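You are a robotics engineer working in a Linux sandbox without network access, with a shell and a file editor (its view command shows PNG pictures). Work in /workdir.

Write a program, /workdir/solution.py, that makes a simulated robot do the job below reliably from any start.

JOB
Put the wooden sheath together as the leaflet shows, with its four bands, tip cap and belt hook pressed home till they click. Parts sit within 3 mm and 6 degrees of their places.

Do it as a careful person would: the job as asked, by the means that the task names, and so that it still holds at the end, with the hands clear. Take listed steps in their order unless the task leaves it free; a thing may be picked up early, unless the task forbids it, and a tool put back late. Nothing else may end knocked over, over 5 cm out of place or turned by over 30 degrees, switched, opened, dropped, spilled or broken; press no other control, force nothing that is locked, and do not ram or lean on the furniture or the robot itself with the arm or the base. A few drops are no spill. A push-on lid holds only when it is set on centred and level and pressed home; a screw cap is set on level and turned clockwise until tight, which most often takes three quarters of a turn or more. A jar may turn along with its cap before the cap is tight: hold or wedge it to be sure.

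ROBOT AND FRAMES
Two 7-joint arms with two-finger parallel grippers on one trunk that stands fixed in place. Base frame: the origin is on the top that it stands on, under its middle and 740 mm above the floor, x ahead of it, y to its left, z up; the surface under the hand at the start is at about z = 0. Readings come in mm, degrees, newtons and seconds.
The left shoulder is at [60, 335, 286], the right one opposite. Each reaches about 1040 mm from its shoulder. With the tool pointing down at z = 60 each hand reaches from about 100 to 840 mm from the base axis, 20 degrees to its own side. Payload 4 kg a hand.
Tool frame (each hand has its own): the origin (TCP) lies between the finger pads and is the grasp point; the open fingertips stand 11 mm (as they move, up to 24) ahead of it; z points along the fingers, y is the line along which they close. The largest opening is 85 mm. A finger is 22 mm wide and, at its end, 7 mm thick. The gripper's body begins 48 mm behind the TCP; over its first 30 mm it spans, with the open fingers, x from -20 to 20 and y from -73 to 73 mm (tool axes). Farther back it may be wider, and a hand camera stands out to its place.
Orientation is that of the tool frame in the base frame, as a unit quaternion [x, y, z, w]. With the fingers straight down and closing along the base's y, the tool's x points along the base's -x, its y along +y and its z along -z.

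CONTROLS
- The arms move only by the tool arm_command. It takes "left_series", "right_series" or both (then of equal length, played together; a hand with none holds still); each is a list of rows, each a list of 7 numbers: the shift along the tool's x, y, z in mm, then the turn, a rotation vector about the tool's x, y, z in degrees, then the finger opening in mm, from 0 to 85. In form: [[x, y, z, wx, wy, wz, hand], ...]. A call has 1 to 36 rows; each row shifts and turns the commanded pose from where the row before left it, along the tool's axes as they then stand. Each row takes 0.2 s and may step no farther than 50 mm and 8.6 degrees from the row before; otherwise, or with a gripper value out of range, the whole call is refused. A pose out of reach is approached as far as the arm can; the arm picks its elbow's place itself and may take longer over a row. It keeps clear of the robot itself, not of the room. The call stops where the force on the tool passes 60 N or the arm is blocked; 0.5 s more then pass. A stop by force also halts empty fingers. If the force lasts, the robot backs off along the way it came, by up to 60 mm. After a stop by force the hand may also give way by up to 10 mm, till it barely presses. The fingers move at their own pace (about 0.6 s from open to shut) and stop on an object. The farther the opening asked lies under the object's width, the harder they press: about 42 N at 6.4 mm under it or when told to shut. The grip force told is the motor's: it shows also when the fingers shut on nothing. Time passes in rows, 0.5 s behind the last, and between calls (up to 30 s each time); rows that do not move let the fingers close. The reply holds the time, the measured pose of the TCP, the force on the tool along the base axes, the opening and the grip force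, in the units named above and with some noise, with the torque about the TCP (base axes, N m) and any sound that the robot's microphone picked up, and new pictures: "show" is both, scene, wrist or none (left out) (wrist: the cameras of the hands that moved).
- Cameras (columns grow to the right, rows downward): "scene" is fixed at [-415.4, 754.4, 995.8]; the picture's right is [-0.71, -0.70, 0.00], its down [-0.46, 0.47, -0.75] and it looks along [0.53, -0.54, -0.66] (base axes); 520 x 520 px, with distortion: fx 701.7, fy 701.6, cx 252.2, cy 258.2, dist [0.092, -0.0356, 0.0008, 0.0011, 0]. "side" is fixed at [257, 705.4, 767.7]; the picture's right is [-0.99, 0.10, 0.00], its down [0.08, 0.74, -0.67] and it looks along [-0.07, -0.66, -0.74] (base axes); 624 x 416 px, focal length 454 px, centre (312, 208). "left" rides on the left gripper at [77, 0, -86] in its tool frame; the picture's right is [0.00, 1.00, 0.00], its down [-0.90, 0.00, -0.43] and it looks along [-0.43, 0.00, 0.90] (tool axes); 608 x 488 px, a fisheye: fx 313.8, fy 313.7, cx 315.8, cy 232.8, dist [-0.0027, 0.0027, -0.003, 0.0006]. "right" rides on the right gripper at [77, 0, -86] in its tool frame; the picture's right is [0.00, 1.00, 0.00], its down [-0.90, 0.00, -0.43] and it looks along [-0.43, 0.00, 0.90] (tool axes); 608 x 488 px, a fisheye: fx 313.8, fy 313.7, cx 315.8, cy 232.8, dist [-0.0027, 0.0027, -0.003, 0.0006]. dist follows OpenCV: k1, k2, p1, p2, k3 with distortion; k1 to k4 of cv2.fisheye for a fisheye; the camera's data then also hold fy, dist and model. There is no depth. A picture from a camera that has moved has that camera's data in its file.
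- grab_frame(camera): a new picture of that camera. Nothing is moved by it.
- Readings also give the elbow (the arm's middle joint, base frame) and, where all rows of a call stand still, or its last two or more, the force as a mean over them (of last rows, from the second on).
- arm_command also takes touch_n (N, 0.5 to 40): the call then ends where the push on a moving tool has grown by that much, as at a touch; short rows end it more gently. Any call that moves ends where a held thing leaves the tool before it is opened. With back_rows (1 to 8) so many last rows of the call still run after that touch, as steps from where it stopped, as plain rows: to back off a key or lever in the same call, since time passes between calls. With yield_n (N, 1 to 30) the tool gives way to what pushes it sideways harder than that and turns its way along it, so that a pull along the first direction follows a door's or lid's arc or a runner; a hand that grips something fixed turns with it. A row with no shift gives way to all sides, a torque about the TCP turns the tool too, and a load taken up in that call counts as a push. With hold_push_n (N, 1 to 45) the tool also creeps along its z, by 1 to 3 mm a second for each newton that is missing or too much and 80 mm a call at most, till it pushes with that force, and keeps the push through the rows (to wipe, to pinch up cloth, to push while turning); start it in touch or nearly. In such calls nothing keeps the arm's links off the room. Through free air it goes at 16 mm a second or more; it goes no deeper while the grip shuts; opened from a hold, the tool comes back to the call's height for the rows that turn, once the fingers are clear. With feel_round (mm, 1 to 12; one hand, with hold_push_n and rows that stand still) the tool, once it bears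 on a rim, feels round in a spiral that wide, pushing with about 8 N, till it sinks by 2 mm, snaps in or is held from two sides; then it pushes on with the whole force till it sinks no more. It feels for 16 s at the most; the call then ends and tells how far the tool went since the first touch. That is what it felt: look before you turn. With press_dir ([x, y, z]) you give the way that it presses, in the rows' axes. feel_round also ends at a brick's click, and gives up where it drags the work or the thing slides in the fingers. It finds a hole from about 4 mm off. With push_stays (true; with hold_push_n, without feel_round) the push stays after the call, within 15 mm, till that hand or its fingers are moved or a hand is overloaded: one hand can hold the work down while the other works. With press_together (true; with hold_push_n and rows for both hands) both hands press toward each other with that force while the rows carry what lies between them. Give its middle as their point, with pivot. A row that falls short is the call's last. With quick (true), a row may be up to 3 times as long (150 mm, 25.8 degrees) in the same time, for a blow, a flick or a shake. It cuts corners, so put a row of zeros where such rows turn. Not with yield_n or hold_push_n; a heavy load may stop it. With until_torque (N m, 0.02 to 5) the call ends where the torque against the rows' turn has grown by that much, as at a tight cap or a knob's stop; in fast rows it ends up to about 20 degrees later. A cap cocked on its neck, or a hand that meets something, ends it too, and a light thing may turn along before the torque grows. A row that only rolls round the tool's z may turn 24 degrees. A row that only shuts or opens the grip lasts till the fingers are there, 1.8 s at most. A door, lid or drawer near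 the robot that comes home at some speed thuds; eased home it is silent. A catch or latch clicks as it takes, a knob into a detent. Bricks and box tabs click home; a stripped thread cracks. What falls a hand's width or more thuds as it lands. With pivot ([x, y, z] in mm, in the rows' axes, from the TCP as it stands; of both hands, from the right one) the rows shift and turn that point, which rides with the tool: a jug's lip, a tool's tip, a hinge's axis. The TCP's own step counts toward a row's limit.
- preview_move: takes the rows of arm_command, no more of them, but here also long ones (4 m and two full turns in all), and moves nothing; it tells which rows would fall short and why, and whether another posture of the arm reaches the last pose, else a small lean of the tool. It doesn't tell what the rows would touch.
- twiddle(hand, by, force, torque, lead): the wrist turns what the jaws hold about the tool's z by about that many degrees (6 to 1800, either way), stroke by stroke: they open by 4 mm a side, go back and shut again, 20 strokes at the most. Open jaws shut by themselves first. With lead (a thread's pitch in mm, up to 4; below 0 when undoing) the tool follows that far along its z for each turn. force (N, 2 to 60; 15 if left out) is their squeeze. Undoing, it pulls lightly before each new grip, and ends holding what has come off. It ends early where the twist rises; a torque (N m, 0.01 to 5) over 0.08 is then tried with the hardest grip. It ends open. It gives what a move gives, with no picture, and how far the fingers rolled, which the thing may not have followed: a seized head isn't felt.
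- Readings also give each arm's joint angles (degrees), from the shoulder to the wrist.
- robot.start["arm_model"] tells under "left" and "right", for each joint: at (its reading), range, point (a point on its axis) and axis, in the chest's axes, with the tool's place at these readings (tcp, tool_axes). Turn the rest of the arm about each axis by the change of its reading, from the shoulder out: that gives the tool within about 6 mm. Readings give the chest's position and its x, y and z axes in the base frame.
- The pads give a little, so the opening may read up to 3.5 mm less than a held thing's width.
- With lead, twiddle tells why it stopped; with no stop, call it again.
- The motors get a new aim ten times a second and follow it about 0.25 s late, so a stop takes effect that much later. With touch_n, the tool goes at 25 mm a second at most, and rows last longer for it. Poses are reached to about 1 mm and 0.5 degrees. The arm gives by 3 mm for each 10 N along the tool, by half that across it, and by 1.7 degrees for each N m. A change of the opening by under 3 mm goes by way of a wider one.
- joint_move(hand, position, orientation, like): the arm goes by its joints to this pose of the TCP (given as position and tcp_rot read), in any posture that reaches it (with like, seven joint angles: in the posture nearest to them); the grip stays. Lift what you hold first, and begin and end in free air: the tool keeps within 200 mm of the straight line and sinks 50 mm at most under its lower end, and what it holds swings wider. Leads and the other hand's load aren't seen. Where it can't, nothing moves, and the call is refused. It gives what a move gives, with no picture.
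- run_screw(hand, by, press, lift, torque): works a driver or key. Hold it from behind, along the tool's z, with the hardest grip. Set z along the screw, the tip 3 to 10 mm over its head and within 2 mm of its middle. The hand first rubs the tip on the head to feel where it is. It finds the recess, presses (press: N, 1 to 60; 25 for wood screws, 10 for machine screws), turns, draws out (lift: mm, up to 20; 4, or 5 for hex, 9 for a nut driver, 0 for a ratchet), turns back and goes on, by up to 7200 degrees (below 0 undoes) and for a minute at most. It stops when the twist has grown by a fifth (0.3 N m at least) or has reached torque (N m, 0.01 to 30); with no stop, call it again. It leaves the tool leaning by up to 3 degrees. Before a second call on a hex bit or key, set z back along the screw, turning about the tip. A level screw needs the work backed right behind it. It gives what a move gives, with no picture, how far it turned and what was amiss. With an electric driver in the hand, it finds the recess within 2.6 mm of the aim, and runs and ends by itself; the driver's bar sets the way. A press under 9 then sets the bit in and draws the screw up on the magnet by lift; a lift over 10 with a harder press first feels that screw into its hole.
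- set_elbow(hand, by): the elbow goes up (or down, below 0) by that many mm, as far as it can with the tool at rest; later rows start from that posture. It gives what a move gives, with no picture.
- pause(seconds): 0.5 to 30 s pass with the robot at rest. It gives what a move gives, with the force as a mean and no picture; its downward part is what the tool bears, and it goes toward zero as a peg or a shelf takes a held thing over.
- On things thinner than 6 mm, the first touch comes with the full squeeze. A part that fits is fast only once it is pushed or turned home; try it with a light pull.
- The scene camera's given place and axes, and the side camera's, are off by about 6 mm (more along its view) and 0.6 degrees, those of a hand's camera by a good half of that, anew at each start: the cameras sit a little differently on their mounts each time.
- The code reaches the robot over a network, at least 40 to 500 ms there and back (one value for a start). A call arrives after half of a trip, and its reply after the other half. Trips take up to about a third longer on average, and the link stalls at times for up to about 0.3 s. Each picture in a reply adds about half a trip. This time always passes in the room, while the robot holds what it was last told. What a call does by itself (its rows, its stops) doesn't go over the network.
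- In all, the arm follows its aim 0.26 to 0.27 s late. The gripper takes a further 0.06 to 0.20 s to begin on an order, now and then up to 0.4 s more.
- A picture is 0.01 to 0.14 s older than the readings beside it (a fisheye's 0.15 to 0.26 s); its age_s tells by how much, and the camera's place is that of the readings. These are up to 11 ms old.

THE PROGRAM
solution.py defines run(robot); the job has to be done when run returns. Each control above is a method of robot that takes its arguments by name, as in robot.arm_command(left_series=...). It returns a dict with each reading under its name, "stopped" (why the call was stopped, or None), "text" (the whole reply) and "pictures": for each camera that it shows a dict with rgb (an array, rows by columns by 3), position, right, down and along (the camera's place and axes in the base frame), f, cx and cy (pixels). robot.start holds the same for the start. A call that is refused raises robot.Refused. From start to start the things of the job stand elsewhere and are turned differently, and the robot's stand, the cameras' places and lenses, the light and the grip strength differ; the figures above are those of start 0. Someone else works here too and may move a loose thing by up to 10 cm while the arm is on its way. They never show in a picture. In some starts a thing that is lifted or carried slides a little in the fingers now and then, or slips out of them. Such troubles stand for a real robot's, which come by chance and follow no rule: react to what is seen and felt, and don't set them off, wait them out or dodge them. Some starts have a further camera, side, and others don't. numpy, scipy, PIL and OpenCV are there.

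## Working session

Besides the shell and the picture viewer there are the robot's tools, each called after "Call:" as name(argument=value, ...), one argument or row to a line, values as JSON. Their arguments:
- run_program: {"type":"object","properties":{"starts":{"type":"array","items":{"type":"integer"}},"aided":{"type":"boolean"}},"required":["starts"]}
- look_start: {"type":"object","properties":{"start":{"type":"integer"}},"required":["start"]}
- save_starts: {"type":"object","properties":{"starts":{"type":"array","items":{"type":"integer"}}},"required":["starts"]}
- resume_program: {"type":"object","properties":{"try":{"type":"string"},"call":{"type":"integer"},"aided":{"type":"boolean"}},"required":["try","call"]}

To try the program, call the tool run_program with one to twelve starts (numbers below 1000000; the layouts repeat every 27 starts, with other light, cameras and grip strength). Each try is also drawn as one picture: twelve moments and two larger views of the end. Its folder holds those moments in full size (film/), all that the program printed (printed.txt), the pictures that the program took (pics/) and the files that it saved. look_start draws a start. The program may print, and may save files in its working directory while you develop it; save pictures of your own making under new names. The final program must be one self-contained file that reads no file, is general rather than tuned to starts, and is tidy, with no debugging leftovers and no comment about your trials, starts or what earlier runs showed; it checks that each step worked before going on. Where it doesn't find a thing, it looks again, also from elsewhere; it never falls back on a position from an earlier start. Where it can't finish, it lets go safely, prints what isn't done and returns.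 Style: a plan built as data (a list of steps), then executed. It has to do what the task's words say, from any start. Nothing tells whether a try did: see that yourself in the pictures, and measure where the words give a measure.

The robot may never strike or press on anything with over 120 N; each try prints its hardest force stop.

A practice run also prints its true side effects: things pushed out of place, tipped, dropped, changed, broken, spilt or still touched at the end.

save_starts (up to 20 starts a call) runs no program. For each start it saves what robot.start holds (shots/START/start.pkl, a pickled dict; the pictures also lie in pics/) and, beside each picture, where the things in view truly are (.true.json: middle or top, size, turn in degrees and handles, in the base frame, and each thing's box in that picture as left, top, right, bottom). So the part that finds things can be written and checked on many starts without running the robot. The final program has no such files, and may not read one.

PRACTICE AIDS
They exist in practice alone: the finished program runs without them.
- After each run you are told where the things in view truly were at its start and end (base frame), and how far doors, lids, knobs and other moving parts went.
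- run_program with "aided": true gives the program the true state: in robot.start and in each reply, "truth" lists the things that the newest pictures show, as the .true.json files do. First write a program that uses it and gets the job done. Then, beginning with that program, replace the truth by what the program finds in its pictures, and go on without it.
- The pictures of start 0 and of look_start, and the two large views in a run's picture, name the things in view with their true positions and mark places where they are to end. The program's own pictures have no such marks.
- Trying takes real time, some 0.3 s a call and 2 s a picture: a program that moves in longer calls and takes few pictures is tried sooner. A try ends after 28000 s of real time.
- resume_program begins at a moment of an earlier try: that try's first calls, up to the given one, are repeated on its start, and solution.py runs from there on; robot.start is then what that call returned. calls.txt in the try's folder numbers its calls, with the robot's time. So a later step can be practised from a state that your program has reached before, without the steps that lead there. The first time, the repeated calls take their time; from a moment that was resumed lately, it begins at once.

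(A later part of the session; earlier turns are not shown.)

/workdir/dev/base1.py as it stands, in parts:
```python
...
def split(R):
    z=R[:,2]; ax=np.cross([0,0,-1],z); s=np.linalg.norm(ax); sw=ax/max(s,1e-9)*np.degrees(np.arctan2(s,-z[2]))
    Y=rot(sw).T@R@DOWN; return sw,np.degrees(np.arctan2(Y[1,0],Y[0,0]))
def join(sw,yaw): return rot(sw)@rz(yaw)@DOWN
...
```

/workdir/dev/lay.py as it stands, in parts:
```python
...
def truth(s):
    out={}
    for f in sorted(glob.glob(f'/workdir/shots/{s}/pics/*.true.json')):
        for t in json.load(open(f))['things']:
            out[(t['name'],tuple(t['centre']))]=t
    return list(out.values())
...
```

```bash
cd /workdir; cat src/50_arms.py src/60_bench.py
```

```text
# ---------------------------------------------------------------- the arms and the room they have

UPPER_ARM, FOREARM, LINK_RADIUS = 421.0, 314.0, 55.0
SPAN = 256.0, 718.0         # how near to the shoulder and how far from it the wrist can be
TWIST_LIMIT = 152.0         # of the two rolling wrist joints together
WIDE_OPEN = 85.0


def tips_ahead(opening):
    """How far the fingertips stand ahead of the TCP."""
    return np.sqrt(3600 - (opening / 2 - 5) ** 2) - 35.9


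def grip_pose(point, yaw, lean, width, across=0.0):
    """The tool pose that brings the fingertips' edge, at across mm along the tool's x, to a point."""
    return shift(*point) @ pointing(yaw, lean) @ shift(-across, 0, -tips_ahead(width))


def finger_boxes(opening):
    tip, half = tips_ahead(opening), opening / 2
    one = [((-11, half, tip - 38), (11, half + 7, tip)),
           ((-11, half, tip - 44), (11, half + 13, tip - 6)),
           ((-15, half - 2, tip - 55), (15, half + 31, tip - 40))]
    return one + [((a[0], -b[1], a[2]), (b[0], -a[1], b[2])) for a, b in one]


def body_boxes(opening):
    half = 62 + 11 * opening / WIDE_OPEN
    return [((-20, -half, -95), (20, half, -48)), ((-56, -20, -122), (-30, 20, -84)),
            ((37, -14, -130), (98, 14, -84)), ((30, -47, -170), (81, 47, -142)),
            ((-37, -37, -240), (37, 37, -100)), ((-48, -48, -355), (48, 48, -240))]


@functools.lru_cache(None)
def hand_skin(opening, closing_to):
    """Points on the fingers, all the way as they close, and points on the rest of the hand."""
    sweep = np.linspace(opening, closing_to, int(np.ceil(abs(opening - closing_to) / 24)) + 1)
    fingers = np.vstack([box_skin(*box, 7.5) for width in sweep for box in finger_boxes(width)])
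    fingers = fingers[np.unique((fingers / 3).round(), axis=0, return_index=True)[1]]
    body = np.vstack([box_skin(*box, 20 if box[0][2] > -150 else 40) for box in body_boxes(opening)])
    return fingers, body


def shoulder_of(side):
    return np.array([60.0, 335.0 * side, 286.0])


def elbow_of(side, tools, swivel):
    """Where the elbow is when it is swung outward by swivel degrees from its highest place."""
    line = wrist_of(tools) - shoulder_of(side)
    span, way = norm(line)[..., None], unit(line)
    level = unit(np.cross(UP, way))
    out = np.cross(way, level) * np.cos(np.radians(swivel)) + side * level * np.sin(np.radians(swivel))
    along = (UPPER_ARM ** 2 - FOREARM ** 2 + span ** 2) / (2 * span)
    return shoulder_of(side) + way * along + out * np.sqrt(np.maximum(UPPER_ARM ** 2 - along ** 2, 0))


def posture(side, tools):
    """The wrist's distance from the shoulder, its bend and its twist."""
    wrist, ahead = wrist_of(tools), tools[..., :3, 2]
    forearm = unit(wrist - elbow_of(side, tools, 0))
    level = unit(np.cross(UP, wrist - shoulder_of(side)))
    carried = level - (dot(level, ahead) / (1 + dot(forearm, ahead)))[..., None] * (forearm + ahead)
    twist = np.arctan2(dot(carried, tools[..., :3, 0]), -dot(carried, tools[..., :3, 1]))
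    bend = np.arccos(np.clip(dot(forearm, ahead), -1, 1))
    return norm(wrist - shoulder_of(side)), np.degrees(bend), np.degrees(twist)


def upper_arm_rise(side, tools):
    """The upper arm's angle above the level; near 90 the shoulder's joints line up and the elbow swings about."""
    line, upper = wrist_of(tools) - shoulder_of(side), elbow_of(side, tools, 0) - shoulder_of(side)
    return np.degrees(np.arctan2(upper[..., 2], dot(upper[..., :2], unit(line[..., :2]))))


def strain(side, tools):
    """Near 0 where the arm is at ease, growing toward its limits."""
    span, bend, twist = posture(side, tools)
    return (np.maximum(0, SPAN[0] + 40 - span) / 40 + np.maximum(0, span - SPAN[1] + 40) / 40
            + np.maximum(0, 20 - bend) / 20 + (twist / TWIST_LIMIT) ** 4)


def own_stand():
    """The post in the robot's middle and the two arms' columns."""
    solids = [prism(circle(50), 0, 55), corners((-90, -36, 0), (72, 36, 135)), prism(circle(30) - (30, 0), 0, 900)]
    return solids + [prism(circle(58) + (60, 332 * side), 0, 360) for side in (1, -1)]


class Room:
    """The heights of all that stands on the table, and the wall behind it."""

    CORNER, SIZE, MARGINS = np.array([-250.0, -750.0]), 1500, (1.5, 8.0)

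    def __init__(self, solids, wall):
        self.wall_normal, self.wall_distance = wall
        self.heights = np.zeros((2, self.SIZE, self.SIZE), np.float32)
        for solid in sorted(solids + own_stand(), key=lambda s: s[:, 2].max()):
            for heights, margin in zip(self.heights, self.MARGINS):
                grown = (solid[:, None, :2] + circle(margin, 8)).reshape(-1, 2) - self.CORNER
                outline = cv2.convexHull((grown[:, ::-1] * 8).round().astype(np.int32))
                cv2.fillConvexPoly(heights, outline, float(solid[:, 2].max()), shift=3)

    def gap(self, points, wide=True):
        """How far each set of points stays above everything."""
        cells = np.clip(points[..., :2] - self.CORNER + 0.5, 0, self.SIZE - 1).astype(np.int32)
        return (points[..., 2] - self.heights[int(wide)][cells[..., 0], cells[..., 1]]).min(-1)

    def wall_gap(self, points):
        return self.wall_distance - points @ self.wall_normal

    def in_reach(self, side, tools):
        span, bend, twist = posture(side, tools)
        return ((span > SPAN[0]) & (span < SPAN[1]) & (bend < 108) & (np.abs(twist) < TWIST_LIMIT)
                & (upper_arm_rise(side, tools) < 78) & (self.wall_gap(elbow_of(side, tools, 22)) > LINK_RADIUS))

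    def hand_gaps(self, tools, opening, closing_to):
        """The fingers' height above things with the narrow and the wide margin, and the body's."""
        fingers, body = (placed(tools, skin) for skin in hand_skin(round(opening), round(closing_to)))
        free = np.minimum(self.wall_gap(body).min(-1), self.wall_gap(fingers).min(-1)) > 15
        return self.gap(fingers, wide=False), self.gap(fingers), np.where(free, self.gap(body), -1.0)


def link_line(a, b, count=8):
    return a[..., None, :] + (b - a)[..., None, :] * np.linspace(0, 1, count)[:, None]


class Arm:
    """Another arm as an obstacle."""

    def __init__(self, side, tool, opening, elbow=None):
        elbow = elbow_of(side, tool, 15) if elbow is None else elbow
        self.hand = cKDTree(placed(tool, np.vstack(hand_skin(round(opening), round(opening)))))
        self.links = cKDTree(np.vstack([link_line(shoulder_of(side), elbow, 16), link_line(elbow, wrist_of(tool), 12)]))

    def gap(self, side, tools, opening):
        """How near an arm with these tool poses comes to this one."""
        def nearest(tree, points):
            return np.minimum(tree.query(points, distance_upper_bound=160)[0].min(-1), 160)

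        fingers, body = hand_skin(round(opening), round(opening))
        skin = placed(tools, np.vstack([fingers[::6], body[::2]]))
        forearm = link_line(elbow_of(side, tools, 15), wrist_of(tools))
        return np.min([nearest(self.hand, skin), nearest(self.links, skin) - LINK_RADIUS,
                       nearest(self.hand, forearm) - LINK_RADIUS, nearest(self.links, forearm) - 2 * LINK_RADIUS], 0)


def sketch_ways(side, start, goal):
    """Ways from one tool pose to another, as stances: up, across and down. The lowest and straightest come first."""
    first, last = to_stance(start), to_stance(goal)
    short = wrap(last[3] - first[3])
    chance = np.random.default_rng(0)
    detours = [None, (400, 60 * side, 0.5), (420, 260 * side, 0.5), (540, 0, 0.5), (330, -100 * side, 0.5)]
    detours += [(chance.uniform(200, 600), side * chance.uniform(-200, 450), chance.uniform()) for _ in range(25)]
    for detour in detours:
        for level, swing in itertools.product((0, 75, 110, 160, 230, 310, 380), (short, short - 360 * np.sign(short))):
            end = np.r_[last[:3], first[3] + swing, last[4:]]
            across = [np.r_[s[:2], max(s[2], level), s[3:]] for s in (first, end)]
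            if detour:
                part_way = across[0] + (across[1] - across[0]) * detour[2]
                across.insert(1, np.r_[detour[:2], part_way[2:4], 0, 0])
            if level == 0 or level > min(first[2], last[2]):
                yield [first, *across, end]


def free_ways(room, other, side, start, goal, opening, load=None, headroom=18.0):
    """Those of the ways on which the arm stays in its range and clear of everything."""
    arm_gap = min(other.gap(side, np.array([start, goal]), opening).min() - 4, 25)
    for way in sketch_ways(side, start, goal):
        whole = np.vstack([[start], blend(way, 25, 8)])
        span, bend, twist = posture(side, whole)
        elbow_gap, rise = room.wall_gap(elbow_of(side, whole, 22)), upper_arm_rise(side, whole)
        limits = [(np.abs(twist), TWIST_LIMIT + 8), (-span, 4 - SPAN[0]), (span, SPAN[1] + 4), (bend, 112),
                  (-elbow_gap, -LINK_RADIUS), (rise, 83)]
        if np.abs(np.diff(twist)).max() > 90 or any(value.max() > max(limit, value[0] + 3) for value, limit in limits):
            continue
        high = blend([way[1], *way[1:-1]], 14, 5)
        _, fingers, body = room.hand_gaps(high, opening, opening)
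        if fingers.min() < headroom or body.min() < headroom / 2:
            continue
        if load is not None and room.gap(placed(high, load)).min() < headroom / 2:
            continue
        if other.gap(side, whole, opening).min() > arm_gap:
            yield way


# ---------------------------------------------------------------- driving the robot

class Hand:
    """One hand: its readings, its moves and its pictures."""

    def __init__(self, rig, name, side):
        self.rig, self.name, self.side = rig, name, side
        self.opening = WIDE_OPEN
        self.mount = inverse(self.tool) @ View(rig.reply["pictures"][name]).pose      # the camera in the tool's frame
        self.load = None            # the thing in the fingers

    def reading(self, what):
        return np.array(self.rig.reply[f"{self.name}_{what}"], float)

    @property
    def tool(self):
        pose = shift(*self.reading("position"))
        pose[:3, :3] = Rotation.from_quat(self.reading("tcp_rot")).as_matrix()
        return pose

    @property
    def width(self):
        return float(self.reading("gripper_width"))

    @property
    def other(self):
        return next(hand for hand in self.rig.hands if hand is not self)

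    def as_obstacle(self):
        return Arm(self.side, self.tool, self.width, self.reading("elbow"))

    def rows(self, tools):
        steps = inverse(np.vstack([[self.tool], tools[:-1]])) @ tools
        return [[*map(float, to_six(step)), float(self.opening)] for step in steps]

    def line_to(self, goal, step=25.0):
        first, last = to_stance(self.tool), to_stance(goal)
        last[3] = first[3] + wrap(last[3] - first[3])
        return blend([first, last], step, 6)

    def move(self, goal, step=25.0, **how):
        """Go straight to a tool pose; tells whether the move was stopped."""
        return self.rig.play({self: self.line_to(goal, step)}, **how)

    def rise(self, by, step=25.0, **how):
        return self.move(shift(z=by) @ self.tool, step, **how)

    def settle(self, goal, within=0.3, step=25.0):
        """Go to a tool pose and take out what is left of the error."""
        for attempt in range(5):
            if self.move(goal, step, still=1):
                raise Trouble(f"the {self.name} hand was stopped")
            error = to_six(inverse(self.tool) @ goal)
            if norm(error[:3]) < within + 0.05 * attempt and norm(error[3:]) < within:
                return
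        if norm(error[:3]) > 2.5:
            raise Trouble(f"the {self.name} hand fell short of its aim")

    def grip(self, opening):
        self.opening = opening
        self.rig.play({self: self.tool[None]}, still=3)

    def can_follow(self, way):
        tools = blend(way, 60, 20)
        tools = tools[np.unique(np.linspace(0, len(tools) - 1, 36).round().astype(int))]
        return "fall short" not in self.rig.robot.preview_move(**{f"{self.name}_series": self.rows(tools)})["text"]

    def follow(self, way, room):
        """Drive along a way, in legs between which the elbow is kept up and off the wall; tells if it arrived."""
        tools = blend(way, 28 if self.load else 45, 8)
        leg = 6 if room.wall_gap(shoulder_of(self.side)) < 250 else 14
        for i in range(0, len(tools), leg):
            if self.rig.play({self: tools[i:i + leg]}, still=int(i + leg >= len(tools))):
                raise Trouble(f"the {self.name} arm was stopped on its way")
            self.tuck_elbow(room)
            if norm(self.tool[:3, 3] - tools[i:i + leg][-1, :3, 3]) > 8:
                return False
        return True

    def tuck_elbow(self, room):
        elbow = self.reading("elbow")
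        below = elbow_of(self.side, self.tool, 0)[2] - elbow[2]
        if below > (10 if room.wall_gap(elbow) < LINK_RADIUS + 70 else 40):
            self.rig.take(self.rig.robot.set_elbow(hand=self.name, by=float(below)))

    def picture(self):
        return View(self.rig.robot.grab_frame(camera=self.name)["pictures"][self.name], self)


class Rig:
    """The robot: both hands, its newest readings and what it has heard."""

    def __init__(self, robot):
        self.robot, self.reply, self.heard = robot, robot.start, []
        self.hands = Hand(self, "left", 1), Hand(self, "right", -1)

    def take(self, reply):
        self.reply = reply
        for line in re.findall(r"heard:(.*)", reply["text"]):
            self.heard += re.findall(r"[a-z]+", line)
        return reply["stopped"]

    def play(self, ways, still=0, **how):
        """Move hands through tool poses, together; tells why they were stopped, if they were."""
        series = {f"{hand.name}_series": hand.rows(tools) + [[0.0] * 6 + [float(hand.opening)]] * still
                  for hand, tools in ways.items()}
        for i in range(0, max(map(len, series.values())), 36):
            stopped = self.take(self.robot.arm_command(**{k: rows[i:i + 36] for k, rows in series.items()}, **how))
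            if stopped:
                return stopped
        return None
# ---------------------------------------------------------------- the bench: what is where, and getting there

CAMERA_AT = np.array([77.0, 0.0, -86.0])                # in the tool's frame
GAZE = np.array([-np.sin(0.27), 0.0, np.cos(0.27)])     # the middle of what the fingers leave free
YAWS = np.arange(-180, 180, 15.0)


class Bench:
    """The robot at its table."""

    def __init__(self, robot):
        self.rig = Rig(robot)
        self.hands = self.rig.hands
        self.active = self.hands[0]
        self.things, self.fixed, self.views = [], [], []
        self.wall, self.parks, self.parked_arms = None, {}, {}

    def room(self, without=(), extra=()):
        lifted = [hand.load for hand in self.hands]
        solids = [solid for thing in self.things if thing not in without and thing not in lifted for solid in thing.solids()]
        return Room(self.fixed + solids + list(extra), self.wall)

    def note_leaflet(self, pose):
        """The leaflet stands before the wall, which runs along the table; the hands wait clear of both."""
        self.fixed += [placed(pose, solid) for solid in LEAFLET_SOLIDS]
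        normal = turn(z=90 * round(heading(pose) / 90))[:3, 1]
        self.wall = normal, max((self.fixed[0] @ normal).max(), 410.0)
        room = self.room()
        for hand in self.hands:
            wrists = [(490, 420, 0), (450, 540, 0), (470, 150, -60), (460, 110, -60), (440, 60, -60)]
            tools = np.array([shift(x, y * hand.side, 655) @ pointing(180, lean) @ shift(z=WRIST_TO_TCP) for x, y, lean in wrists])
            free = room.in_reach(hand.side, tools) & (room.hand_gaps(tools, WIDE_OPEN, WIDE_OPEN)[2] > 0)
            self.parks[hand] = tools[free.argmax()]
            self.parked_arms[hand] = Arm(hand.side, self.parks[hand], WIDE_OPEN)

    def travel(self, hand, goal, without=()):
        """Bring a hand to a tool pose through free air; tells whether there was a way."""
        room = self.room(without)
        load = placed(inverse(hand.tool) @ hand.load.pose, hand.load.skin()) if hand.load else None
        ways = free_ways(room, hand.other.as_obstacle(), hand.side, hand.tool, goal, hand.opening, load)
        for way in itertools.islice(ways, 0, 18, 3):
            if hand.can_follow(way):
                return hand.follow(way, room)
        return False

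    def park(self, hand):
        if norm(hand.tool[:3, 3] - self.parks[hand][:3, 3]) < 20 or self.travel(hand, self.parks[hand]):
            return
        if not (self.travel(hand.other, self.parks[hand.other]) and self.travel(hand, self.parks[hand])):
            raise Trouble(f"the {hand.name} hand found no way to its waiting place")

    def go(self, hand, goal):
        """Travel with the other hand out of the way, unless it is at work too."""
        if not hand.other.load:
            self.park(hand.other)
        self.active = hand
        return self.travel(hand, goal)

    def other_arm(self, hand):
        return hand.other.as_obstacle() if hand.other.load else self.parked_arms[hand.other]

    def look(self, target, distance, lean=-15.0, yaw=None, hands=None, headroom=40.0):
        """Take a picture of a point from about this distance, lean and yaw; None if no hand gets there."""
        room, options = self.room(), []
        stances = np.array(list(itertools.product(YAWS, (-45, -30, -15, 0, 15, 30))), float)
        tools = np.array([shift(*target) @ pointing(*stance) for stance in stances]) @ shift(*-(CAMERA_AT + distance * GAZE))
        sight = link_line(placed(tools, CAMERA_AT[None])[:, 0], target + (0, 0, 45), 20)
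        for hand in hands or [hand for hand in self.hands if not hand.load]:
            cost = np.abs(stances[:, 1] - lean) / 15 + strain(hand.side, tools) + 1.2 * (hand is not self.active)
            if yaw is None:
                cost += np.abs(wrap(stances[:, 0] - to_stance(hand.tool)[3])) / 150
            else:
                cost += np.abs(wrap(2 * (stances[:, 0] - yaw[0])) / 2 if yaw[1] else wrap(stances[:, 0] - yaw[0])) / 20
            good = np.flatnonzero(room.in_reach(hand.side, tools) & (room.gap(sight) > 0))
            options += [(cost[i], hand.side, i) for i in good]
        failures = 0
        for _, side, i in sorted(options):
            hand = self.hands[side < 0]
            _, fingers, body = room.hand_gaps(tools[i], WIDE_OPEN, WIDE_OPEN)
            if min(fingers, body) < 20 or tools[i, 2, 3] < headroom + 20 or self.other_arm(hand).gap(side, tools[i], WIDE_OPEN) < 35:
                continue
            if self.go(hand, tools[i]):
                self.views.append(hand.picture())
                return self.views[-1]
            failures += 1
            if failures > 4:
                break
        return None
```

```bash
cd /workdir; ls dev runs shots | head -120; cat dev/collect.py dev/ds.py dev/stub.py dev/ov.py dev/sheet.py
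```

```text
dev:
ba0.py
ba1.py
base0.py
base1.py
cam0.py
collect.py
ds.py
e1.py
e10.py
e11.py
e12.py
e2.py
e3.py
e4.py
e5.py
e6.py
e7.py
e8.py
e9.py
fit0.py
fit1.py
h0.py
halves.pkl
j0.py
k0.py
k1.py
lay.py
lib.py
m1.py
m2.py
mounts.pkl
ov.py
p1.py
p10.py
p2.py
p3.py
p4.py
p5.py
p6.py
p7.py
p8.py
p9.py
plates.pkl
r1.py
r2.py
r3.py
refine.py
sheet.py
small.pkl
stub.py
t1.py
t2.py
t3.py
t4.py
w0.py

runs:
003_start14
004_start0
005_start0
006_start0
007_start0
008_start0
009_start0
010_start0
011_start0
012_start0
013_start0
014_start0
015_start0
016_start0
017_start0
018_start0
019_start0
020_start0
021_start0
022_start1
022_start2
022_start3
022_start4
022_start5
022_start6
023_start0
024_start0
024_start1
024_start8
025_start10
025_start11
025_start12
025_start13
025_start14
025_start2
025_start3
025_start4
025_start5
025_start6
025_start7
025_start9
026_start14
026_start15
026_start18
026_start6
026_start9

shots:
0
1
10
11
12
13
14
15
16
17
18
19
2
20
import pickle, time
class Rec:
    def __init__(s, r): s.r = r; s.start = r.start; s.arm = []; s.pre = []
    def __getattr__(s, n):
        f = getattr(s.r, n)
        def g(**kw):
            out = f(**kw)
            if 'left_position' in out: s.arm.append({k: v for k, v in out.items() if k not in ('pictures', 'truth', 'text')})
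            if n == 'preview_move' and 'short' in out['text']: s.pre.append(out['text'].split('(')[1][7:35])
            if n == 'set_elbow': s.pre.append('E')
            if out.get('stopped'): print('  STOP', out['stopped'])
            for t in out.get('truth') or []: TRUTH[(t['name'], tuple(t['centre']))] = t
            if n == 'grab_frame': s.pic = out['pictures'][kw['camera']]
            return out
        return g
TRUTH = {}
class Dummy:
    def __init__(s, solid): s.solid = solid
    def solids(s): return [s.solid]
def run(robot):
    for t in robot.start['truth']: TRUTH[(t['name'], tuple(t['centre']))] = t
    rec = Rec(robot); b = Bench(rec); log = []
    named = lambda n: [t for t in TRUTH.values() if n in t['name']]
    def look(tag, *a, **k):
        v = b.look(*a, **k)
        if v is None: print('no look', tag, np.round(a[0]))
        else: log.append(dict(tag=tag, hand=v.hand.name, tool=v.tool, w=v.opening, pic=rec.pic))
        return v
    try:
        t = named('leaflet')[0]; b.note_leaflet(shift(*t['centre'][:2]) @ turn(z=t['yaw']))
        n, d = b.wall; along = np.cross(UP, n); print('wall', n.round(), round(d))
        if abs(n[0]) > .5: spots = [(x, y) for y, xs in ((400, (380, 130)), (130, (130, 380)), (-130, (380, 130)), (-400, (130, 380))) for x in xs]
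        else: spots = [(x, -n[1] * y) for x, ys in ((130, (-60, 190)), (380, (190, -60)), (630, (-60, 190)), (880, (190, -60))) for y in ys]
        for x, y in spots: look('high', np.array([x, y, 0.]), 380)
        for name in ('back', 'front'):
            t = named(name)[0]; look(name, np.array(t['centre'], float), 240, yaw=(named('front')[0]['yaw'] + 90, True))
        f = named('front')[0]; c = (np.array(named('back')[0]['centre']) + f['centre']) / 2.
        look('plate', c - 270 * turn(z=f['yaw'])[:3, 0], 240)
        small = [t for t in TRUTH.values() if max(t['size']) < 100]
        while small:
            p = b.active.tool[:3, 3]; t = min(small, key=lambda t: norm(np.array(t['centre']) - p)); small.remove(t)
            v = look(t['name'], np.array(t['centre'], float), 175)
            if 'hook' in t['name']: look('hook side', np.array(t['centre'], float), 175, lean=30, yaw=(t['yaw'] + 90, True))
        for h in sorted(b.hands, key=lambda h: h is not b.active):
            P = np.array([330., -30 * h.side, 0]) if abs(n[0]) > .5 else np.array([420., -n[1] * 100, 0])
            az = np.degrees(np.arctan2(P[1] - 335 * h.side, P[0] - 60))
            for yaw, lean, dist in ((-110, -15, 230), (-60, 15, 190), (0, -15, 170), (60, 15, 230), (110, -15, 190)):
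                look('cal', P, dist, lean=lean, yaw=(az + 180 + yaw, False), hands=[h])
    finally:
        pickle.dump(dict(log=log, truth=list(TRUTH.values()), start=robot.start), open('data.pkl', 'wb')); pickle.dump(rec.arm, open('arm.pkl', 'wb'))
        if b.wall: print('views', len(log), 'calls', len(rec.arm), 'elbow gap', min(b.wall[1] - np.array(a[h + '_elbow']) @ b.wall[0] for a in rec.arm for h in ('left', 'right')), 'tucks', rec.pre.count('E'), len(rec.pre) - rec.pre.count('E'), set(rec.pre))
import sys,pickle,glob; sys.path.insert(0,'/workdir/dev')
from lib import *
from sheet import sheet
np.set_printoptions(suppress=True,linewidth=170,precision=2)
class FH:
    def __init__(s,name): s.name=name; s.mount=np.eye(4); s.side=1 if name=='left' else -1
SETS={}
for f in sorted(glob.glob('/workdir/runs/02[4-6]_start*/data.pkl')):
    n=int(f.split('start')[1].split('/')[0])
    import os
    if os.path.getsize(f)>2e7: SETS[n]=f
def load(n,cal=True):
    D=pickle.load(open(SETS[n],'rb')); H={h:FH(h) for h in('left','right')}; V=[]
    for l in D['log']:
        h=H[l['hand']]; h.tool=l['tool']; h.width=l['w']; v=View(l['pic'],h); v.tag=l['tag']; V.append(v)
    for h in H: H[h].mount=Bench(type('R',(),dict(start=D['start']))).hands[h=='right'].mount
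    if cal and os.path.exists('/workdir/dev/mounts.pkl'):
        M=pickle.load(open('/workdir/dev/mounts.pkl','rb'))
        for h in H: H[h].mount=M[n][h]
    return V,D['truth'],D['start'],H
import sys,pickle,glob; sys.path.insert(0,'/workdir/dev')
from lib import *
from lay import truth
np.set_printoptions(suppress=True,linewidth=160,precision=1)
class Stub:
    class Refused(Exception): pass
    def __init__(s,n):
        s.start=pickle.load(open(f'/workdir/shots/{n}/start.pkl','rb')); s.state=dict(s.start); s.T={}; s.rows=0
        for h in('left','right'):
            T=shift(*s.start[h+'_position']); T[:3,:3]=Rotation.from_quat(s.start[h+'_tcp_rot']).as_matrix(); s.T[h]=T
    def arm_command(s,**kw):
        s.state=dict(s.state)
        for h,side in(('left',1),('right',-1)):
            for r in kw.get(h+'_series',[]):
                assert norm(np.array(r[:3]))<=50 and norm(np.array(r[3:6]))<=8.6
                s.T[h]=s.T[h]@from_six(r[:6]); s.state[h+'_gripper_width']=r[6]; s.rows+=1
            T=s.T[h]; s.state.update({h+'_position':T[:3,3],h+'_tcp_rot':Rotation.from_matrix(T[:3,:3]).as_quat(),h+'_elbow':elbow_of(side,T,10)})
        return s.state
    def preview_move(s,**kw): return {'text':'ok'}
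    def set_elbow(s,**kw): return s.state
    def grab_frame(s,camera): return s.start
def leaflet(n):
    t=[t for t in truth(n) if 'leaflet' in t['name']][0]; return shift(*t['centre'][:2])@turn(z=t['yaw'])
if __name__=='__main__':
    for n in range(27):
        b=Bench(Stub(n)); b.note_leaflet(leaflet(n)); out=[]
        for h in b.hands:
            b=Bench(Stub(n)); b.note_leaflet(leaflet(n)); h=b.hands[h.side<0]
            try: b.park(h); b.park(h.other); out.append(b.rig.robot.rows)
            except Trouble as e: out.append(str(e))
        print(n,[b.parks[h][:3,3].round().tolist() for h in b.hands],out)
from lib import *
def overlay(view,items,scale=2,crop=None,size=None,img=None):
    """items: (shape,pose) or arrays of points; crop: (centre point, half px)"""
    im=cv2.resize(view.rgb if img is None else img,None,fx=scale,fy=scale,interpolation=cv2.INTER_CUBIC)
    for k,it in enumerate(items):
        P=placed(it[1],visible_outline(view,*it)[0]) if isinstance(it,tuple) else np.array(it,float).reshape(-1,3)
        for u,v in (view.pixels(P)+.5)*scale-.5:
            if 0<=u<im.shape[1]-1 and 0<=v<im.shape[0]-1: im[int(round(v)):int(round(v))+2,int(round(u)):int(round(u))+2]=[(0,255,255),(255,0,255),(0,0,255),(0,255,0)][k%4]
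    if crop is not None:
        c=((view.pixels(np.array(crop[0],float))+.5)*scale).round().astype(int); h=np.broadcast_to(crop[1],2)*scale
        im=np.pad(im,((2000,2000),(2000,2000),(0,0)))[c[1]+2000-h[1]:c[1]+2000+h[1],c[0]+2000-h[0]:c[0]+2000+h[0]]
    return im
def grey(x,lo=0,hi=1): return np.dstack([(ramp(x,lo,hi)*255).astype(np.uint8)]*3)
import sys,glob
from PIL import Image, ImageDraw
def sheet(files,out,cols=3,crop=None,scale=1,rot=0):
    ims=[]
    for f in files:
        im=Image.open(f).convert('RGB') if isinstance(f,str) else Image.fromarray(f)
        if crop: im=im.crop(crop)
        if rot: im=im.rotate(rot)
        if scale!=1: im=im.resize((int(im.width*scale),int(im.height*scale)),Image.BICUBIC)
        if isinstance(f,str): ImageDraw.Draw(im).text((2,2),f.split('/')[-1],fill=(255,255,0))
        ims.append(im)
    w=max(i.width for i in ims);h=max(i.height for i in ims)
    S=Image.new('RGB',(w*cols,h*((len(ims)+cols-1)//cols)))
    for k,i in enumerate(ims): S.paste(i,(w*(k%cols),h*(k//cols)))
    S.save(out)
```

```bash
cd /workdir; cat dev/p7.py dev/p8.py dev/lay.py; cat dev/e12.py; cat dev/base1.py | head -120
```

```text
from ds import *
from ov import *
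from p6 import tr
import time
Hs=pickle.load(open('/workdir/dev/halves.pkl','rb'))
def shape_of(t):
    n=t['name']
    return PEG if 'peg' in n else CAP if 'cap' in n else HOOK if 'hook' in n else BANDS[{58:0,53:1,48:2,43:3}[int(max(t['size']))]] if 'band' in n else None
def knowns(n,T):
    t=tr(T,'leaflet')[0]; return [Thing(LEAFLET,shift(*t['centre'][:2])@turn(z=t['yaw'])),Thing(BACK,Hs[n]['back']),Thing(FRONT,Hs[n]['front'])]
if __name__=='__main__':
  OUT=[];PL={}
  for n in SETS:
    V,T,S,H=load(n); hi=[v for v in V if v.tag=='high']; K=knowns(n,T); t0=time.time(); print(n,end=': ')
    PL[n]=find_plate(hi,K); print(to_six(inverse(K[2].pose)@PL[n])[[0,1,5]].round() if PL[n] is not None else None,end=' ')
    for t in T:
        sh=shape_of(t)
        if sh is None: continue
        c=np.array(t['centre'],float); W=[v for v in V if v.tag==t['name'] and norm(v.pixels(c)-(315,195))<45]
        if not W: continue
        W=[min(W,key=lambda v:norm(v.pixels(c)-(315,190)))]
        cands=BANDS+[CAP] if sh.colour=='brass' else [PEG,HOOK]
        R=[recognise(W+hi,s,c,(0,11) if s is PEG else (0,),K) for s in cands]; k=cands.index(sh); sc,P=R[k]; e=placed(P,sh.middle)-c
        print('%s%.2f/%.2f%s'%(sh.name[0] if sh is not HOOK else 'h',sc,max(r[0] for j,r in enumerate(R) if j!=k),'' if norm(e)<1.6 else e.round(1)),end=' ')
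        OUT.append((n,sh.name,P,c,sc))
    print('%.0fs'%(time.time()-t0),flush=True)
  pickle.dump(OUT,open('dev/small.pkl','wb')); pickle.dump(PL,open('dev/plates.pkl','wb'))
from p7 import *
PL=pickle.load(open('dev/plates.pkl','rb'))
for n in SETS:
    V,T,S,H=load(n); hi=[v for v in V if v.tag=='high']; K=knowns(n,T)+[Thing(PLATE,PL[n])]; t0=time.time(); print(n,end=': ')
    def rep(F,names,tol):
        ts=[np.array(t['centre'],float) for t in T if any(k in t['name'] for k in names)]; o=''
        for sc,p in F[:7]:
            d=min(norm((c-p)[:2]) for c in ts); o+=('%d'%(sc*100) if d<tol else '(%d)'%(sc*100))+' '
        print(o,end='| ')
    rep(find_spots(hi,'brass',14,15,K[:1]),('band','cap'),20); F=find_spots(hi,'dark',15,10,K[:1]); rep(F[:2],('hook',),20)
    F=find_spots(hi,'dark',7,3.5,K); F=[f for f in F if min(norm(f[1]-t['centre']) for t in tr(T,'hook'))>35]; rep(F,('peg',),7)
    F=find_spots(hi,'dark',19,3.5,[K[0]]); rep([f for f in F if BACK.crossed(placed(inverse(K[1].pose),f[1]),placed(inverse(K[1].pose),[f[1]*(1,1,0)]))[0]],('peg',),7)
    print('%.0fs'%(time.time()-t0))
import json,glob,numpy as np,pickle
def truth(s):
    out={}
    for f in sorted(glob.glob(f'/workdir/shots/{s}/pics/*.true.json')):
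        for t in json.load(open(f))['things']:
            out[(t['name'],tuple(t['centre']))]=t
    return list(out.values())
if __name__=='__main__':
    import cv2
    S=np.full((5*330,6*310,3),255,np.uint8)
    for s in range(27):
        oy,ox=(s//6)*330,(s%6)*310
        px=lambda p:(int(ox+155-p[1]*.28),int(oy+300-p[0]*.28))
        cv2.rectangle(S,(ox,oy),(ox+309,oy+329),(200,200,200)); cv2.putText(S,str(s),(ox+4,oy+18),0,.6,(0,0,0),2)
        for c,r in(((0,0),48),((60,330),50),((60,-330),50)): cv2.circle(S,px(c),int(r*.28),(120,120,120),1)
        for t in truth(s):
            c=np.array(t['centre']); n=t['name']; y=np.radians(t['yaw']); X=np.array([np.cos(y),np.sin(y),0]); Y=np.array([-X[1],X[0],0])
            box=lambda a,b,col:cv2.polylines(S,[np.array([px(c+i*a*X+j*b*Y) for i,j in((1,1),(1,-1),(-1,-1),(-1,1))])],True,col,1)
            if 'leaflet' in n: box(210,96,(255,0,0)); cv2.line(S,px(c+210*X+96*Y),px(c-210*X+96*Y),(255,0,0),3)
            elif 'front' in n: box(171,30,(0,140,255)); cv2.circle(S,px(c-150*X),3,(0,0,0))
            elif 'back' in n: box(171,30,(0,200,0))
            elif 'peg' in n: cv2.circle(S,px(c),2,(0,0,255) if t['tilt']<45 else (255,0,255),-1)
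            elif 'band' in n: cv2.putText(S,str({58:1,53:2,48:3,43:4}[int(max(t['size']))]),(px(c)[0]-5,px(c)[1]+5),0,.45,(0,100,160),1)
            elif 'cap' in n: cv2.putText(S,'c',(px(c)[0]-5,px(c)[1]+5),0,.5,(0,100,160),1)
            else: box(25,9,(0,0,120))
    cv2.imwrite('pics/a.png',S)
def run(robot):
    b=Bot(robot)
    try:
        b.go('left',pose([330,120,200],down(0))); b.go('right',pose([330,-110,330],down(90,62)))
        for yaw in (0,90):
            for w in (85,50,20,0):
                b.go('left',pose([330,120,200],down(yaw)),g=w,still=4); b.snap('right'); LOG[-1]['other']=b.meas('left'); LOG[-1]['w']=w; b.snap('left'); LOG[-1]['w']=w
    finally: save()
import numpy as np, pickle, os, sys, time
from scipy.spatial.transform import Rotation as Rot
np.set_printoptions(suppress=True,linewidth=160)
def unit(v):
    v=np.asarray(v,float); return v/np.linalg.norm(v)
def pose(p,R=np.eye(3)):
    T=np.eye(4); T[:3,:3]=R; T[:3,3]=p; return T
def rot(v): return Rot.from_rotvec(v,degrees=True).as_matrix()
def rv(R): return Rot.from_matrix(R).as_rotvec(degrees=True)
def rz(a): return rot([0,0,a])
def ry(a): return rot([0,a,0])
def rx(a): return rot([a,0,0])
DOWN=np.diag([-1.,1,-1])
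def down(yaw=0,lean=0): return rz(yaw)@ry(-lean)@DOWN
def split(R):
    z=R[:,2]; ax=np.cross([0,0,-1],z); s=np.linalg.norm(ax); sw=ax/max(s,1e-9)*np.degrees(np.arctan2(s,-z[2]))
    Y=rot(sw).T@R@DOWN; return sw,np.degrees(np.arctan2(Y[1,0],Y[0,0]))
def join(sw,yaw): return rot(sw)@rz(yaw)@DOWN
def up(T,d): return pose([0,0,d])@T
LOG=[];ARM=[]
class Bot:
    def __init__(s,robot):
        s.r=robot; s.last=robot.start; s.grip={h:(85. if robot.start[h+'_gripper_width']>80 else 0 if robot.start[h+'_grasp_force']>10 else robot.start[h+'_gripper_width']) for h in('left','right')}
        s.cmd={h:s.meas(h) for h in('left','right')}
    def meas(s,h): return pose(s.last[h+'_position'],Rot.from_quat(s.last[h+'_tcp_rot']).as_matrix())
    def rows(s,A,B,g,step=40,turn=8,spin=0):
        s0,y0=split(A[:3,:3]); s1,y1=split(B[:3,:3]); dy=(y1-y0+180)%360-180+360*spin
        n=int(max(1,np.ceil(np.linalg.norm(B[:3,3]-A[:3,3])/step),np.ceil((np.linalg.norm(s1-s0)+abs(dy))/turn)))
        out=[];P=A
        for i in range(1,n+1):
            t=i/n; Q=pose(A[:3,3]*(1-t)+B[:3,3]*t,join(s0*(1-t)+s1*t,y0+dy*t)); D=np.linalg.inv(P)@Q; P=Q
            out.append([*map(float,D[:3,3]),*map(float,rv(D[:3,:3])),float(g)])
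        return out
    def go(s,h,T,g=None,step=40,turn=8,still=0,spin=0,aim=None,**kw):
        if g is not None: s.grip[h]=g
        rows=s.rows(s.cmd[h],T,s.grip[h],step,turn,spin)+[[0,0,0,0,0,0,s.grip[h]]]*still
        s.cmd[h]=T
        for i in range(0,len(rows),36):
            s.last=s.r.arm_command(**{h+'_series':rows[i:i+36]},**kw); ARM.append({k:v for k,v in s.last.items() if k not in('pictures','truth')})
            if s.last['stopped']: s.cmd[h]=s.meas(h); break
        M=s.meas(h); A=T if aim is None else aim
        print(h[0],M[:3,3],'err',(M[:3,3]-A[:3,3]).round(1),rv(M[:3,:3]@A[:3,:3].T).round(1),'F',s.last[h+'_force'],'M',s.last[h+'_ft_torque'],'w',s.last[h+'_gripper_width'],'q7',s.last[h+'_joint angles'][6],'t',s.last['time'],[x[:60] for x in s.extra()] or '')
        if np.linalg.norm(M[:3,3]-T[:3,3])>8: s.cmd[h]=M
        return s.last
    def extra(s): return [l for l in s.last['text'].split('\n') if not l.startswith(('left_','right_','chest','time','left joints','right joints'))] or ''
    def fine(s,h,T,g=None,n=4,tol=.3,atol=.15,**kw):
        s.go(h,T,g,**kw)
        for i in range(n):
            M=s.meas(h); d=T[:3,3]-M[:3,3]; w=rv(T[:3,:3]@M[:3,:3].T)
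            if np.linalg.norm(d[:2])<tol and abs(d[2])<.7 and np.linalg.norm(w)<atol*2: break
            C=s.cmd[h]; s.go(h,pose(C[:3,3]+.7*d,rot(.7*w)@C[:3,:3]),aim=T)
    def shift(s,h,d,**kw): return s.go(h,pose(d)@s.cmd[h],**kw)
    def hand(s,h,g,n=3): return s.go(h,s.cmd[h],g=g,still=n)
    def snap(s,h,tag=''):
        r=s.r.grab_frame(camera=h)
        LOG.append(dict(tag=tag,hand=h,T=s.meas(h) if h in('left','right') else None,pic=r['pictures'][h],truth=r.get('truth'),w=s.last.get(h+'_gripper_width')))
        return r
    def tell(s,h,*names):
        r=s.snap(h); print('  TRUTH',[(t['name'][-8:],t['centre'],t['yaw'],t['tilt'],t['foot_top_z']) for t in r['truth'] if any(n in t['name'] for n in names) and not ('band' in t['name'] and t['foot_top_z'][0]==0 and t['tilt']==90)])
def save():
    pickle.dump(LOG,open('log.pkl','wb')); pickle.dump(ARM,open('arm.pkl','wb'))
def ext(w): return np.sqrt(3600-(w/2-5)**2)-35.9
def at(P,R,tx=0,w=6): return pose(np.array(P,float)-R@[tx,0,ext(w)],R)
def still(b,h,n,**kw):
    b.last=b.r.arm_command(**{h+'_series':[[0,0,0,0,0,0,b.grip[h]]]*n},**kw); b.cmd[h]=b.meas(h)
    print('STILL',b.last[h+'_position'],b.last[h+'_force'],b.last['time'],b.extra())
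def wait(b,n,s=3):
    for i in range(n):
        r=b.r.pause(seconds=s); x=[l for l in r['text'].split('\n') if 'heard' in l]
        if x: print('   WAIT',i,r['time'],x)
```

View /workdir/start0/pics/000_scene.png

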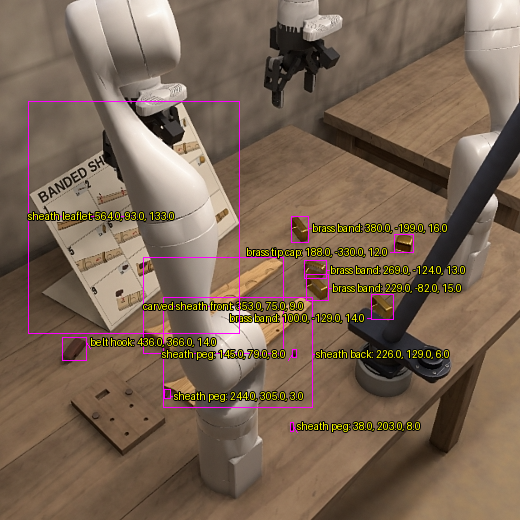

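```bash
cd /workdir; for i in 5 6 7 8 9 10 11; do echo "--- e$i"; cat dev/e$i.py; done | cut -c1-260
```

```text
--- e5
def run(robot):
    b=Bot(robot); h='right'
    try:
        R=down(-90); P=[241,258]; H=[238,258.2]
        b.go(h,at([*P,50],R),g=20); b.fine(h,at([*P,20.5],R),n=2); b.hand(h,0); b.shift(h,[0,0,5])
        b.fine(h,at([*H,23],R),n=3); b.tell(h,'peg')
        b.shift(h,[0,0,-14],step=2,touch_n=3); b.tell(h,'peg','back')
        still(b,h,3,hold_push_n=10,feel_round=3); b.tell(h,'peg','back')
        b.hand(h,14); b.shift(h,[0,0,40]); b.tell(h,'peg')
        b.go(h,pose([300,-300,200],down(-90)),g=85)
        h='left'
        b.go(h,pose([300,300,200],down(90)),g=85)
        b.go(h,pose([290,150,100],down(0,-20)),still=2); b.snap(h)
    finally: save()
--- e6
def run(robot):
    b=Bot(robot); h='left'
    try:
        F=pose([342.4,239.3,0],rz(-89.06)); B=pose([216.1,289.9,0],rz(-89.19))
        G=at([150,0,3],down(180),0,50)
        b.go(h,up(F@G,60),g=70); b.fine(h,F@G,n=3); b.hand(h,0); G=np.linalg.inv(F)@b.meas(h); G[1,3]=0; print(G)
        b.shift(h,[0,0,50],still=3); print(b.last['left_mean force']); b.tell(h,'front')
        T=up(B,11)@G
        b.go(h,up(T,35)); b.snap(h); b.fine(h,up(T,12),n=4); b.tell(h,'front','back')
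        b.shift(h,[0,0,-16],step=2,touch_n=8); print(b.meas(h)[:3,3]-T[:3,3]); b.tell(h,'front','back')
        for i in range(8):
            b.shift(h,[0,0,-2],still=2)
            if b.last['left_force'][2]>35: break
        print(b.meas(h)[:3,3]-T[:3,3]); b.tell(h,'front','back')
        b.go(h,up(b.meas(h),0.5)); b.shift(h,[0,0,15]); b.tell(h,'front','back')
        b.shift(h,[0,0,-18],step=2,touch_n=8)
        b.hand(h,70); b.shift(h,[0,0,60]); b.tell(h,'front','back','peg')
    finally: save()
--- e7
def run(robot):
    b=Bot(robot); h='left'
    try:
        B=pose([216.1,289.6,0],rz(-89.19))
        G=at([150,0,1.5],down(180),0,50)
        b.go(h,up(B@G,60),g=70); b.fine(h,B@G,n=1); b.hand(h,0); G=np.linalg.inv(B)@b.meas(h); G[1,3]=0
        b.shift(h,[0,0,50]); B=pose([345,190,0],rz(-90)); b.go(h,up(B@G,50)); b.fine(h,up(B@G,4),n=1); b.shift(h,[0,0,-8],step=2,touch_n=5); b.hand(h,70); b.shift(h,[0,0,80]); b.tell(h,'front','back')
        G=at([42,0,1],down(0,25),11,57)
        b.go(h,pose([340,200,160],down(180))); b.go(h,up(B@G,60),g=78); b.fine(h,B@G,n=2); b.snap(h); b.hand(h,0); G=np.linalg.inv(B)@b.meas(h); G[1,3]=0
        b.shift(h,[0,0,60],still=3); print(b.last['left_mean force']); b.tell(h,'front','back')
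        W=pose([350,170,60],rz(-90)); b.fine(h,W@G,n=2); b.tell(h,'front','back')
        h='right'
        b.go(h,pose([380,-280,200],down(-180)))
        P=pose([379.9,-198.3,16],rz(-114.6)); K=at([3,0,-9],down(180,25),0,58)
        b.go(h,pose([380,-290,150],down(90)))
        b.go(h,up(P@K,50)@pose([0,0,-30]),g=78); b.go(h,P@K@pose([0,0,-30])); b.fine(h,P@K,n=1); b.snap(h); b.hand(h,0); K=np.linalg.inv(P)@b.meas(h); K[1,3]=0
        b.shift(h,[0,-10,25]); b.fine(h,W@pose([360,0,12])@K,n=1); b.tell(h,'front','back','band'); b.snap('left'); b.snap('side')
    finally: save()
--- e8
def run(robot):
    b=Bot(robot); h='right'
    try:
        W=pose([350,169.6,59.7],rz(-90)); K=at([3,0,-9],down(180,25),0,58)
        b.fine(h,W@pose([320,0,11])@K,n=1,step=10,touch_n=8)
        for x,z in((250,12.5),(190,13.5),(150,14),(120,14.2),(95,14.2)):
            b.go(h,W@pose([x,0,z])@K,step=10,touch_n=10); print('   left',b.last['left_position'],b.last['left_force'])
        b.tell(h,'band'); b.snap('side')
        b.go(h,W@pose([70,0,14.2])@K,step=3,touch_n=6)
        for i in range(10):
            b.shift(h,[0,2,0],still=2); print('   left',b.last['left_position'],b.last['left_force'],b.last['right_mean force'],(np.linalg.inv(W)@b.meas(h)@np.linalg.inv(K))[:3,3].round(1))
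            if abs(b.last['right_force'][1])>30 or b.extra(): break
        b.tell(h,'band','front');b.snap('side');b.snap('scene')
    finally: save()
--- e9
def run(robot):
    b=Bot(robot); h='right'
    try:
        W0=pose([350,169.6,59.7],rz(-90))
        b.hand(h,78); b.go(h,b.cmd[h]@pose([0,0,-70])); b.tell(h,'band'); b.shift(h,[0,-150,20])
        G=np.linalg.inv(W0)@pose([349.8,125.8,83.5],b.meas('left')[:3,:3]); G=at([42,0,1],down(0,25),11,57); print(W0@G)
        W=pose([385,200,60],rz(-90)); b.fine('left',W@G,n=2); b.tell('left','front','back','band')
        for (p,yaw,w,hh,seat,zc) in (((228.68,-81.74),-101.5,53,30,142.5,13.3),((100.3,-129.8),-104.9,48,28,207.5,12.4),((268.8,-123.7),-71.5,43,26,267.5,11.5),((182.5,-315.8),-65.2,36,25,315,10.6)):
            P=pose([*p,hh/2],rz(yaw)); K=at([3 if w>40 else 12,0,7-hh/2],down(180,25),0,w)
            b.go(h,up(P@K,90)@pose([0,0,-30]),g=w+18); b.go(h,P@K@pose([0,0,-30]),touch_n=10); b.fine(h,P@K,n=1); b.snap(h,'pre'); b.hand(h,0); K=np.linalg.inv(P)@b.meas(h); K[1,3]=0
            b.shift(h,[0,0,60]); b.go(h,pose([0,0,15])@W@pose([385,0,12])@K); b.fine(h,W@pose([355,0,10.5])@K,n=1); b.tell(h,'band','cap'); b.snap('side')
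            if w>40:
                b.go(h,W@pose([320,0,10.8])@K,step=10,touch_n=8)
                b.go(h,W@pose([seat+15,0,zc])@K,step=10,touch_n=8)
            else: b.go(h,W@pose([seat+12,0,zc])@K,step=3,touch_n=8)
            for i in range(14):
                b.shift(h,[0,1.5,0],still=2); print('   rel',b.last['right_mean force'],(np.linalg.inv(b.meas('left')@np.linalg.inv(G))@b.meas(h)@np.linalg.inv(K))[:3,3].round(1))
                if abs(b.last['right_force'][1])>15 or b.extra(): break
            b.snap(h,'on'); b.shift(h,[0,-6,0],still=2); print('  pull',b.last['right_mean force']); b.shift(h,[0,5,0])
            b.hand(h,w+18); b.go(h,b.cmd[h]@pose([0,0,-70])); b.tell(h,'band','cap','front')
        b.snap('side');b.snap('scene')
    finally: save()
--- e10
def run(robot):
    b=Bot(robot); h='right'
    try:
        b.shift(h,[0,-6,0]); b.hand(h,78,n=1); b.go(h,b.cmd[h]@pose([0,0,-70]))
        b.cmd['left']=b.meas('left')
        b.shift('left',[0,0,-50],step=10); b.tell('side','band','front','back')
        for i in range(20):
            b.shift('left',[0,0,-.7],still=3); print('    F',b.last['left_mean force'])
            if b.extra(): break
        b.tell('side','band','front','back')
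    finally: save()
--- e11
inv=np.linalg.inv
def sync(b):
    for h in('left','right'): b.cmd[h]=b.meas(h)
def both(b,d,n):
    kw={h+'_series':b.rows(b.cmd[h],pose(d)@b.cmd[h],b.grip[h],step=np.linalg.norm(d)/n*1.001) for h in('left','right')}
    b.last=b.r.arm_command(**kw)
    for h in('left','right'): b.cmd[h]=pose(d)@b.cmd[h]
    print('both',b.last['left_force'],b.last['right_force'],b.extra())
def run(robot):
    b=Bot(robot); h='left'
    try:
        B=pose([216.1,289.6,0],rz(-89.19))
        G=at([150,0,1.5],down(180),0,50)
        b.go(h,up(B@G,60),g=70); b.fine(h,B@G,n=1); b.hand(h,0); G=inv(B)@b.meas(h); G[1,3]=0
        b.shift(h,[0,0,50]); W=pose([370,190,15],rz(-90)); b.go(h,up(W@G,40)); b.fine(h,W@G,n=2); b.tell(h,'front','back')
        h='right'
        b.go(h,pose([380,-280,200],down(-180)))
        P=pose([379.9,-198.3,16],rz(-114.6)); K=at([3,0,-9],down(180,10),0,58)
        b.go(h,pose([380,-290,150],down(90)))
        b.go(h,up(P@K,50),g=78); b.fine(h,P@K,n=1); b.snap(h,'pre'); b.hand(h,0); b.snap(h,'held'); K=inv(P)@b.meas(h); K[1,3]=0
        b.shift(h,[0,-10,10]); b.fine(h,W@pose([365,0,10.5])@K,n=1); b.snap(h,'tip')
        b.go(h,W@pose([320,0,11])@K,step=10,touch_n=8); b.go(h,W@pose([270,0,14])@K,step=10,touch_n=8); b.snap(h,'thread')
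        both(b,[0,0,-12],4); b.snap('side')
        h='left'; b.shift(h,[0,0,-3],step=1); b.hand(h,70); b.shift(h,[0,0,80]); b.tell(h,'front','back','band')
        B=pose([370,190,0],rz(-90)); G=at([40,0,1.5],down(0,25),11,57)
        b.go(h,pose([360,200,160],down(180))); b.go(h,up(B@G,60),g=78); b.fine(h,B@G,n=2); b.snap(h,'M'); b.hand(h,0); G=inv(B)@b.meas(h); G[1,3]=0; b.tell(h,'front','back','band')
        h='right'
        for x in (220,190,150,120,95):
            b.go(h,B@pose([x,0,16.3])@K,step=10,touch_n=8)
        b.snap(h,'near')
        b.go(h,B@pose([82,0,16.3])@K,step=3,touch_n=8)
        for i in range(12):
            b.shift(h,[0,1.5,0],still=2); print('   rel',b.last['right_mean force'],(inv(b.meas('left')@inv(G))@b.meas(h)@inv(K))[:3,3].round(1))
            if abs(b.last['right_force'][1])>7: break
        b.shift(h,[0,-4,0]); b.hand(h,78); b.go(h,b.cmd[h]@pose([0,0,-80])); b.hand('left',78); b.shift(h,[0,-200,20]); b.shift('left',[0,0,60]); b.tell('side','front','back','band'); wait(b,3)
    finally: save()
```

```bash
cd /workdir; python dev/lay.py; python - <<'P'
import sys; sys.path.insert(0,'dev')
from lay import truth
import collections
for n in range(27):
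    T=truth(n)
    print(n,' '.join('%s:%s/%d'%(t['name'].split()[-1][0]+str(int(max(t['size']))),tuple(int(x) for x in t['size']),t['tilt']) for t in T if any(k in t['name'] for k in ('band','cap','hook')))) if n<6 else None
    print(n,collections.Counter((t['name'].split()[-1],t['tilt'],t['foot_top_z'][1]) for t in T if any(k in t['name'] for k in ('band','cap','hook')))) if n>=6 and n%3==0 else None
P
```

```text
0 b58:(32, 58, 15)/90 b53:(30, 53, 15)/90 b48:(28, 48, 15)/90 b43:(26, 43, 15)/90 c36:(25, 36, 35)/90 h51:(51, 18, 27)/0
1 b58:(32, 58, 15)/90 b53:(30, 53, 15)/90 b48:(28, 48, 15)/90 b43:(26, 43, 15)/90 c36:(25, 36, 35)/90 h51:(51, 18, 27)/0
2 b58:(32, 58, 15)/90 b53:(30, 53, 15)/90 b48:(28, 48, 15)/90 b43:(26, 43, 15)/90 c36:(25, 36, 35)/90 h51:(51, 18, 27)/0
3 b58:(32, 58, 15)/90 b53:(30, 53, 15)/90 b48:(28, 48, 15)/90 b43:(26, 43, 15)/90 c36:(25, 36, 35)/90 h51:(51, 18, 27)/0
4 b58:(32, 58, 15)/90 b53:(30, 53, 15)/90 b48:(28, 48, 15)/90 b43:(26, 43, 15)/90 c36:(25, 36, 35)/90 h51:(51, 18, 27)/0
5 b58:(32, 58, 15)/90 b53:(30, 53, 15)/90 b48:(28, 48, 15)/90 b43:(26, 43, 15)/90 c36:(25, 36, 35)/90 h51:(51, 18, 27)/0
6 Counter({('band', 90, 32.0): 1, ('band', 90, 30.0): 1, ('band', 90, 28.0): 1, ('band', 90, 27.0): 1, ('cap', 90, 25.0): 1, ('hook', 0, 27.0): 1})
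9 Counter({('band', 90, 32.0): 1, ('band', 90, 30.0): 1, ('band', 90, 28.0): 1, ('band', 90, 27.0): 1, ('cap', 90, 25.0): 1, ('hook', 0, 27.0): 1})
12 Counter({('band', 90, 32.0): 1, ('band', 90, 30.0): 1, ('band', 90, 28.0): 1, ('band', 90, 27.0): 1, ('cap', 90, 25.0): 1, ('hook', 0, 27.0): 1})
15 Counter({('band', 90, 32.0): 1, ('band', 90, 30.0): 1, ('band', 90, 28.0): 1, ('band', 90, 27.0): 1, ('cap', 90, 25.0): 1, ('hook', 0, 27.0): 1})
18 Counter({('band', 90, 32.0): 1, ('band', 90, 30.0): 1, ('band', 90, 28.0): 1, ('band', 90, 27.0): 1, ('cap', 90, 25.0): 1, ('hook', 0, 27.0): 1})
21 Counter({('band', 90, 32.0): 1, ('band', 90, 30.0): 1, ('band', 90, 28.0): 1, ('band', 90, 27.0): 1, ('cap', 90, 25.0): 1, ('hook', 0, 27.0): 1})
24 Counter({('band', 90, 32.0): 1, ('band', 90, 30.0): 1, ('band', 90, 28.0): 1, ('band', 90, 27.0): 1, ('cap', 90, 25.0): 1, ('hook', 0, 27.0): 1})
```

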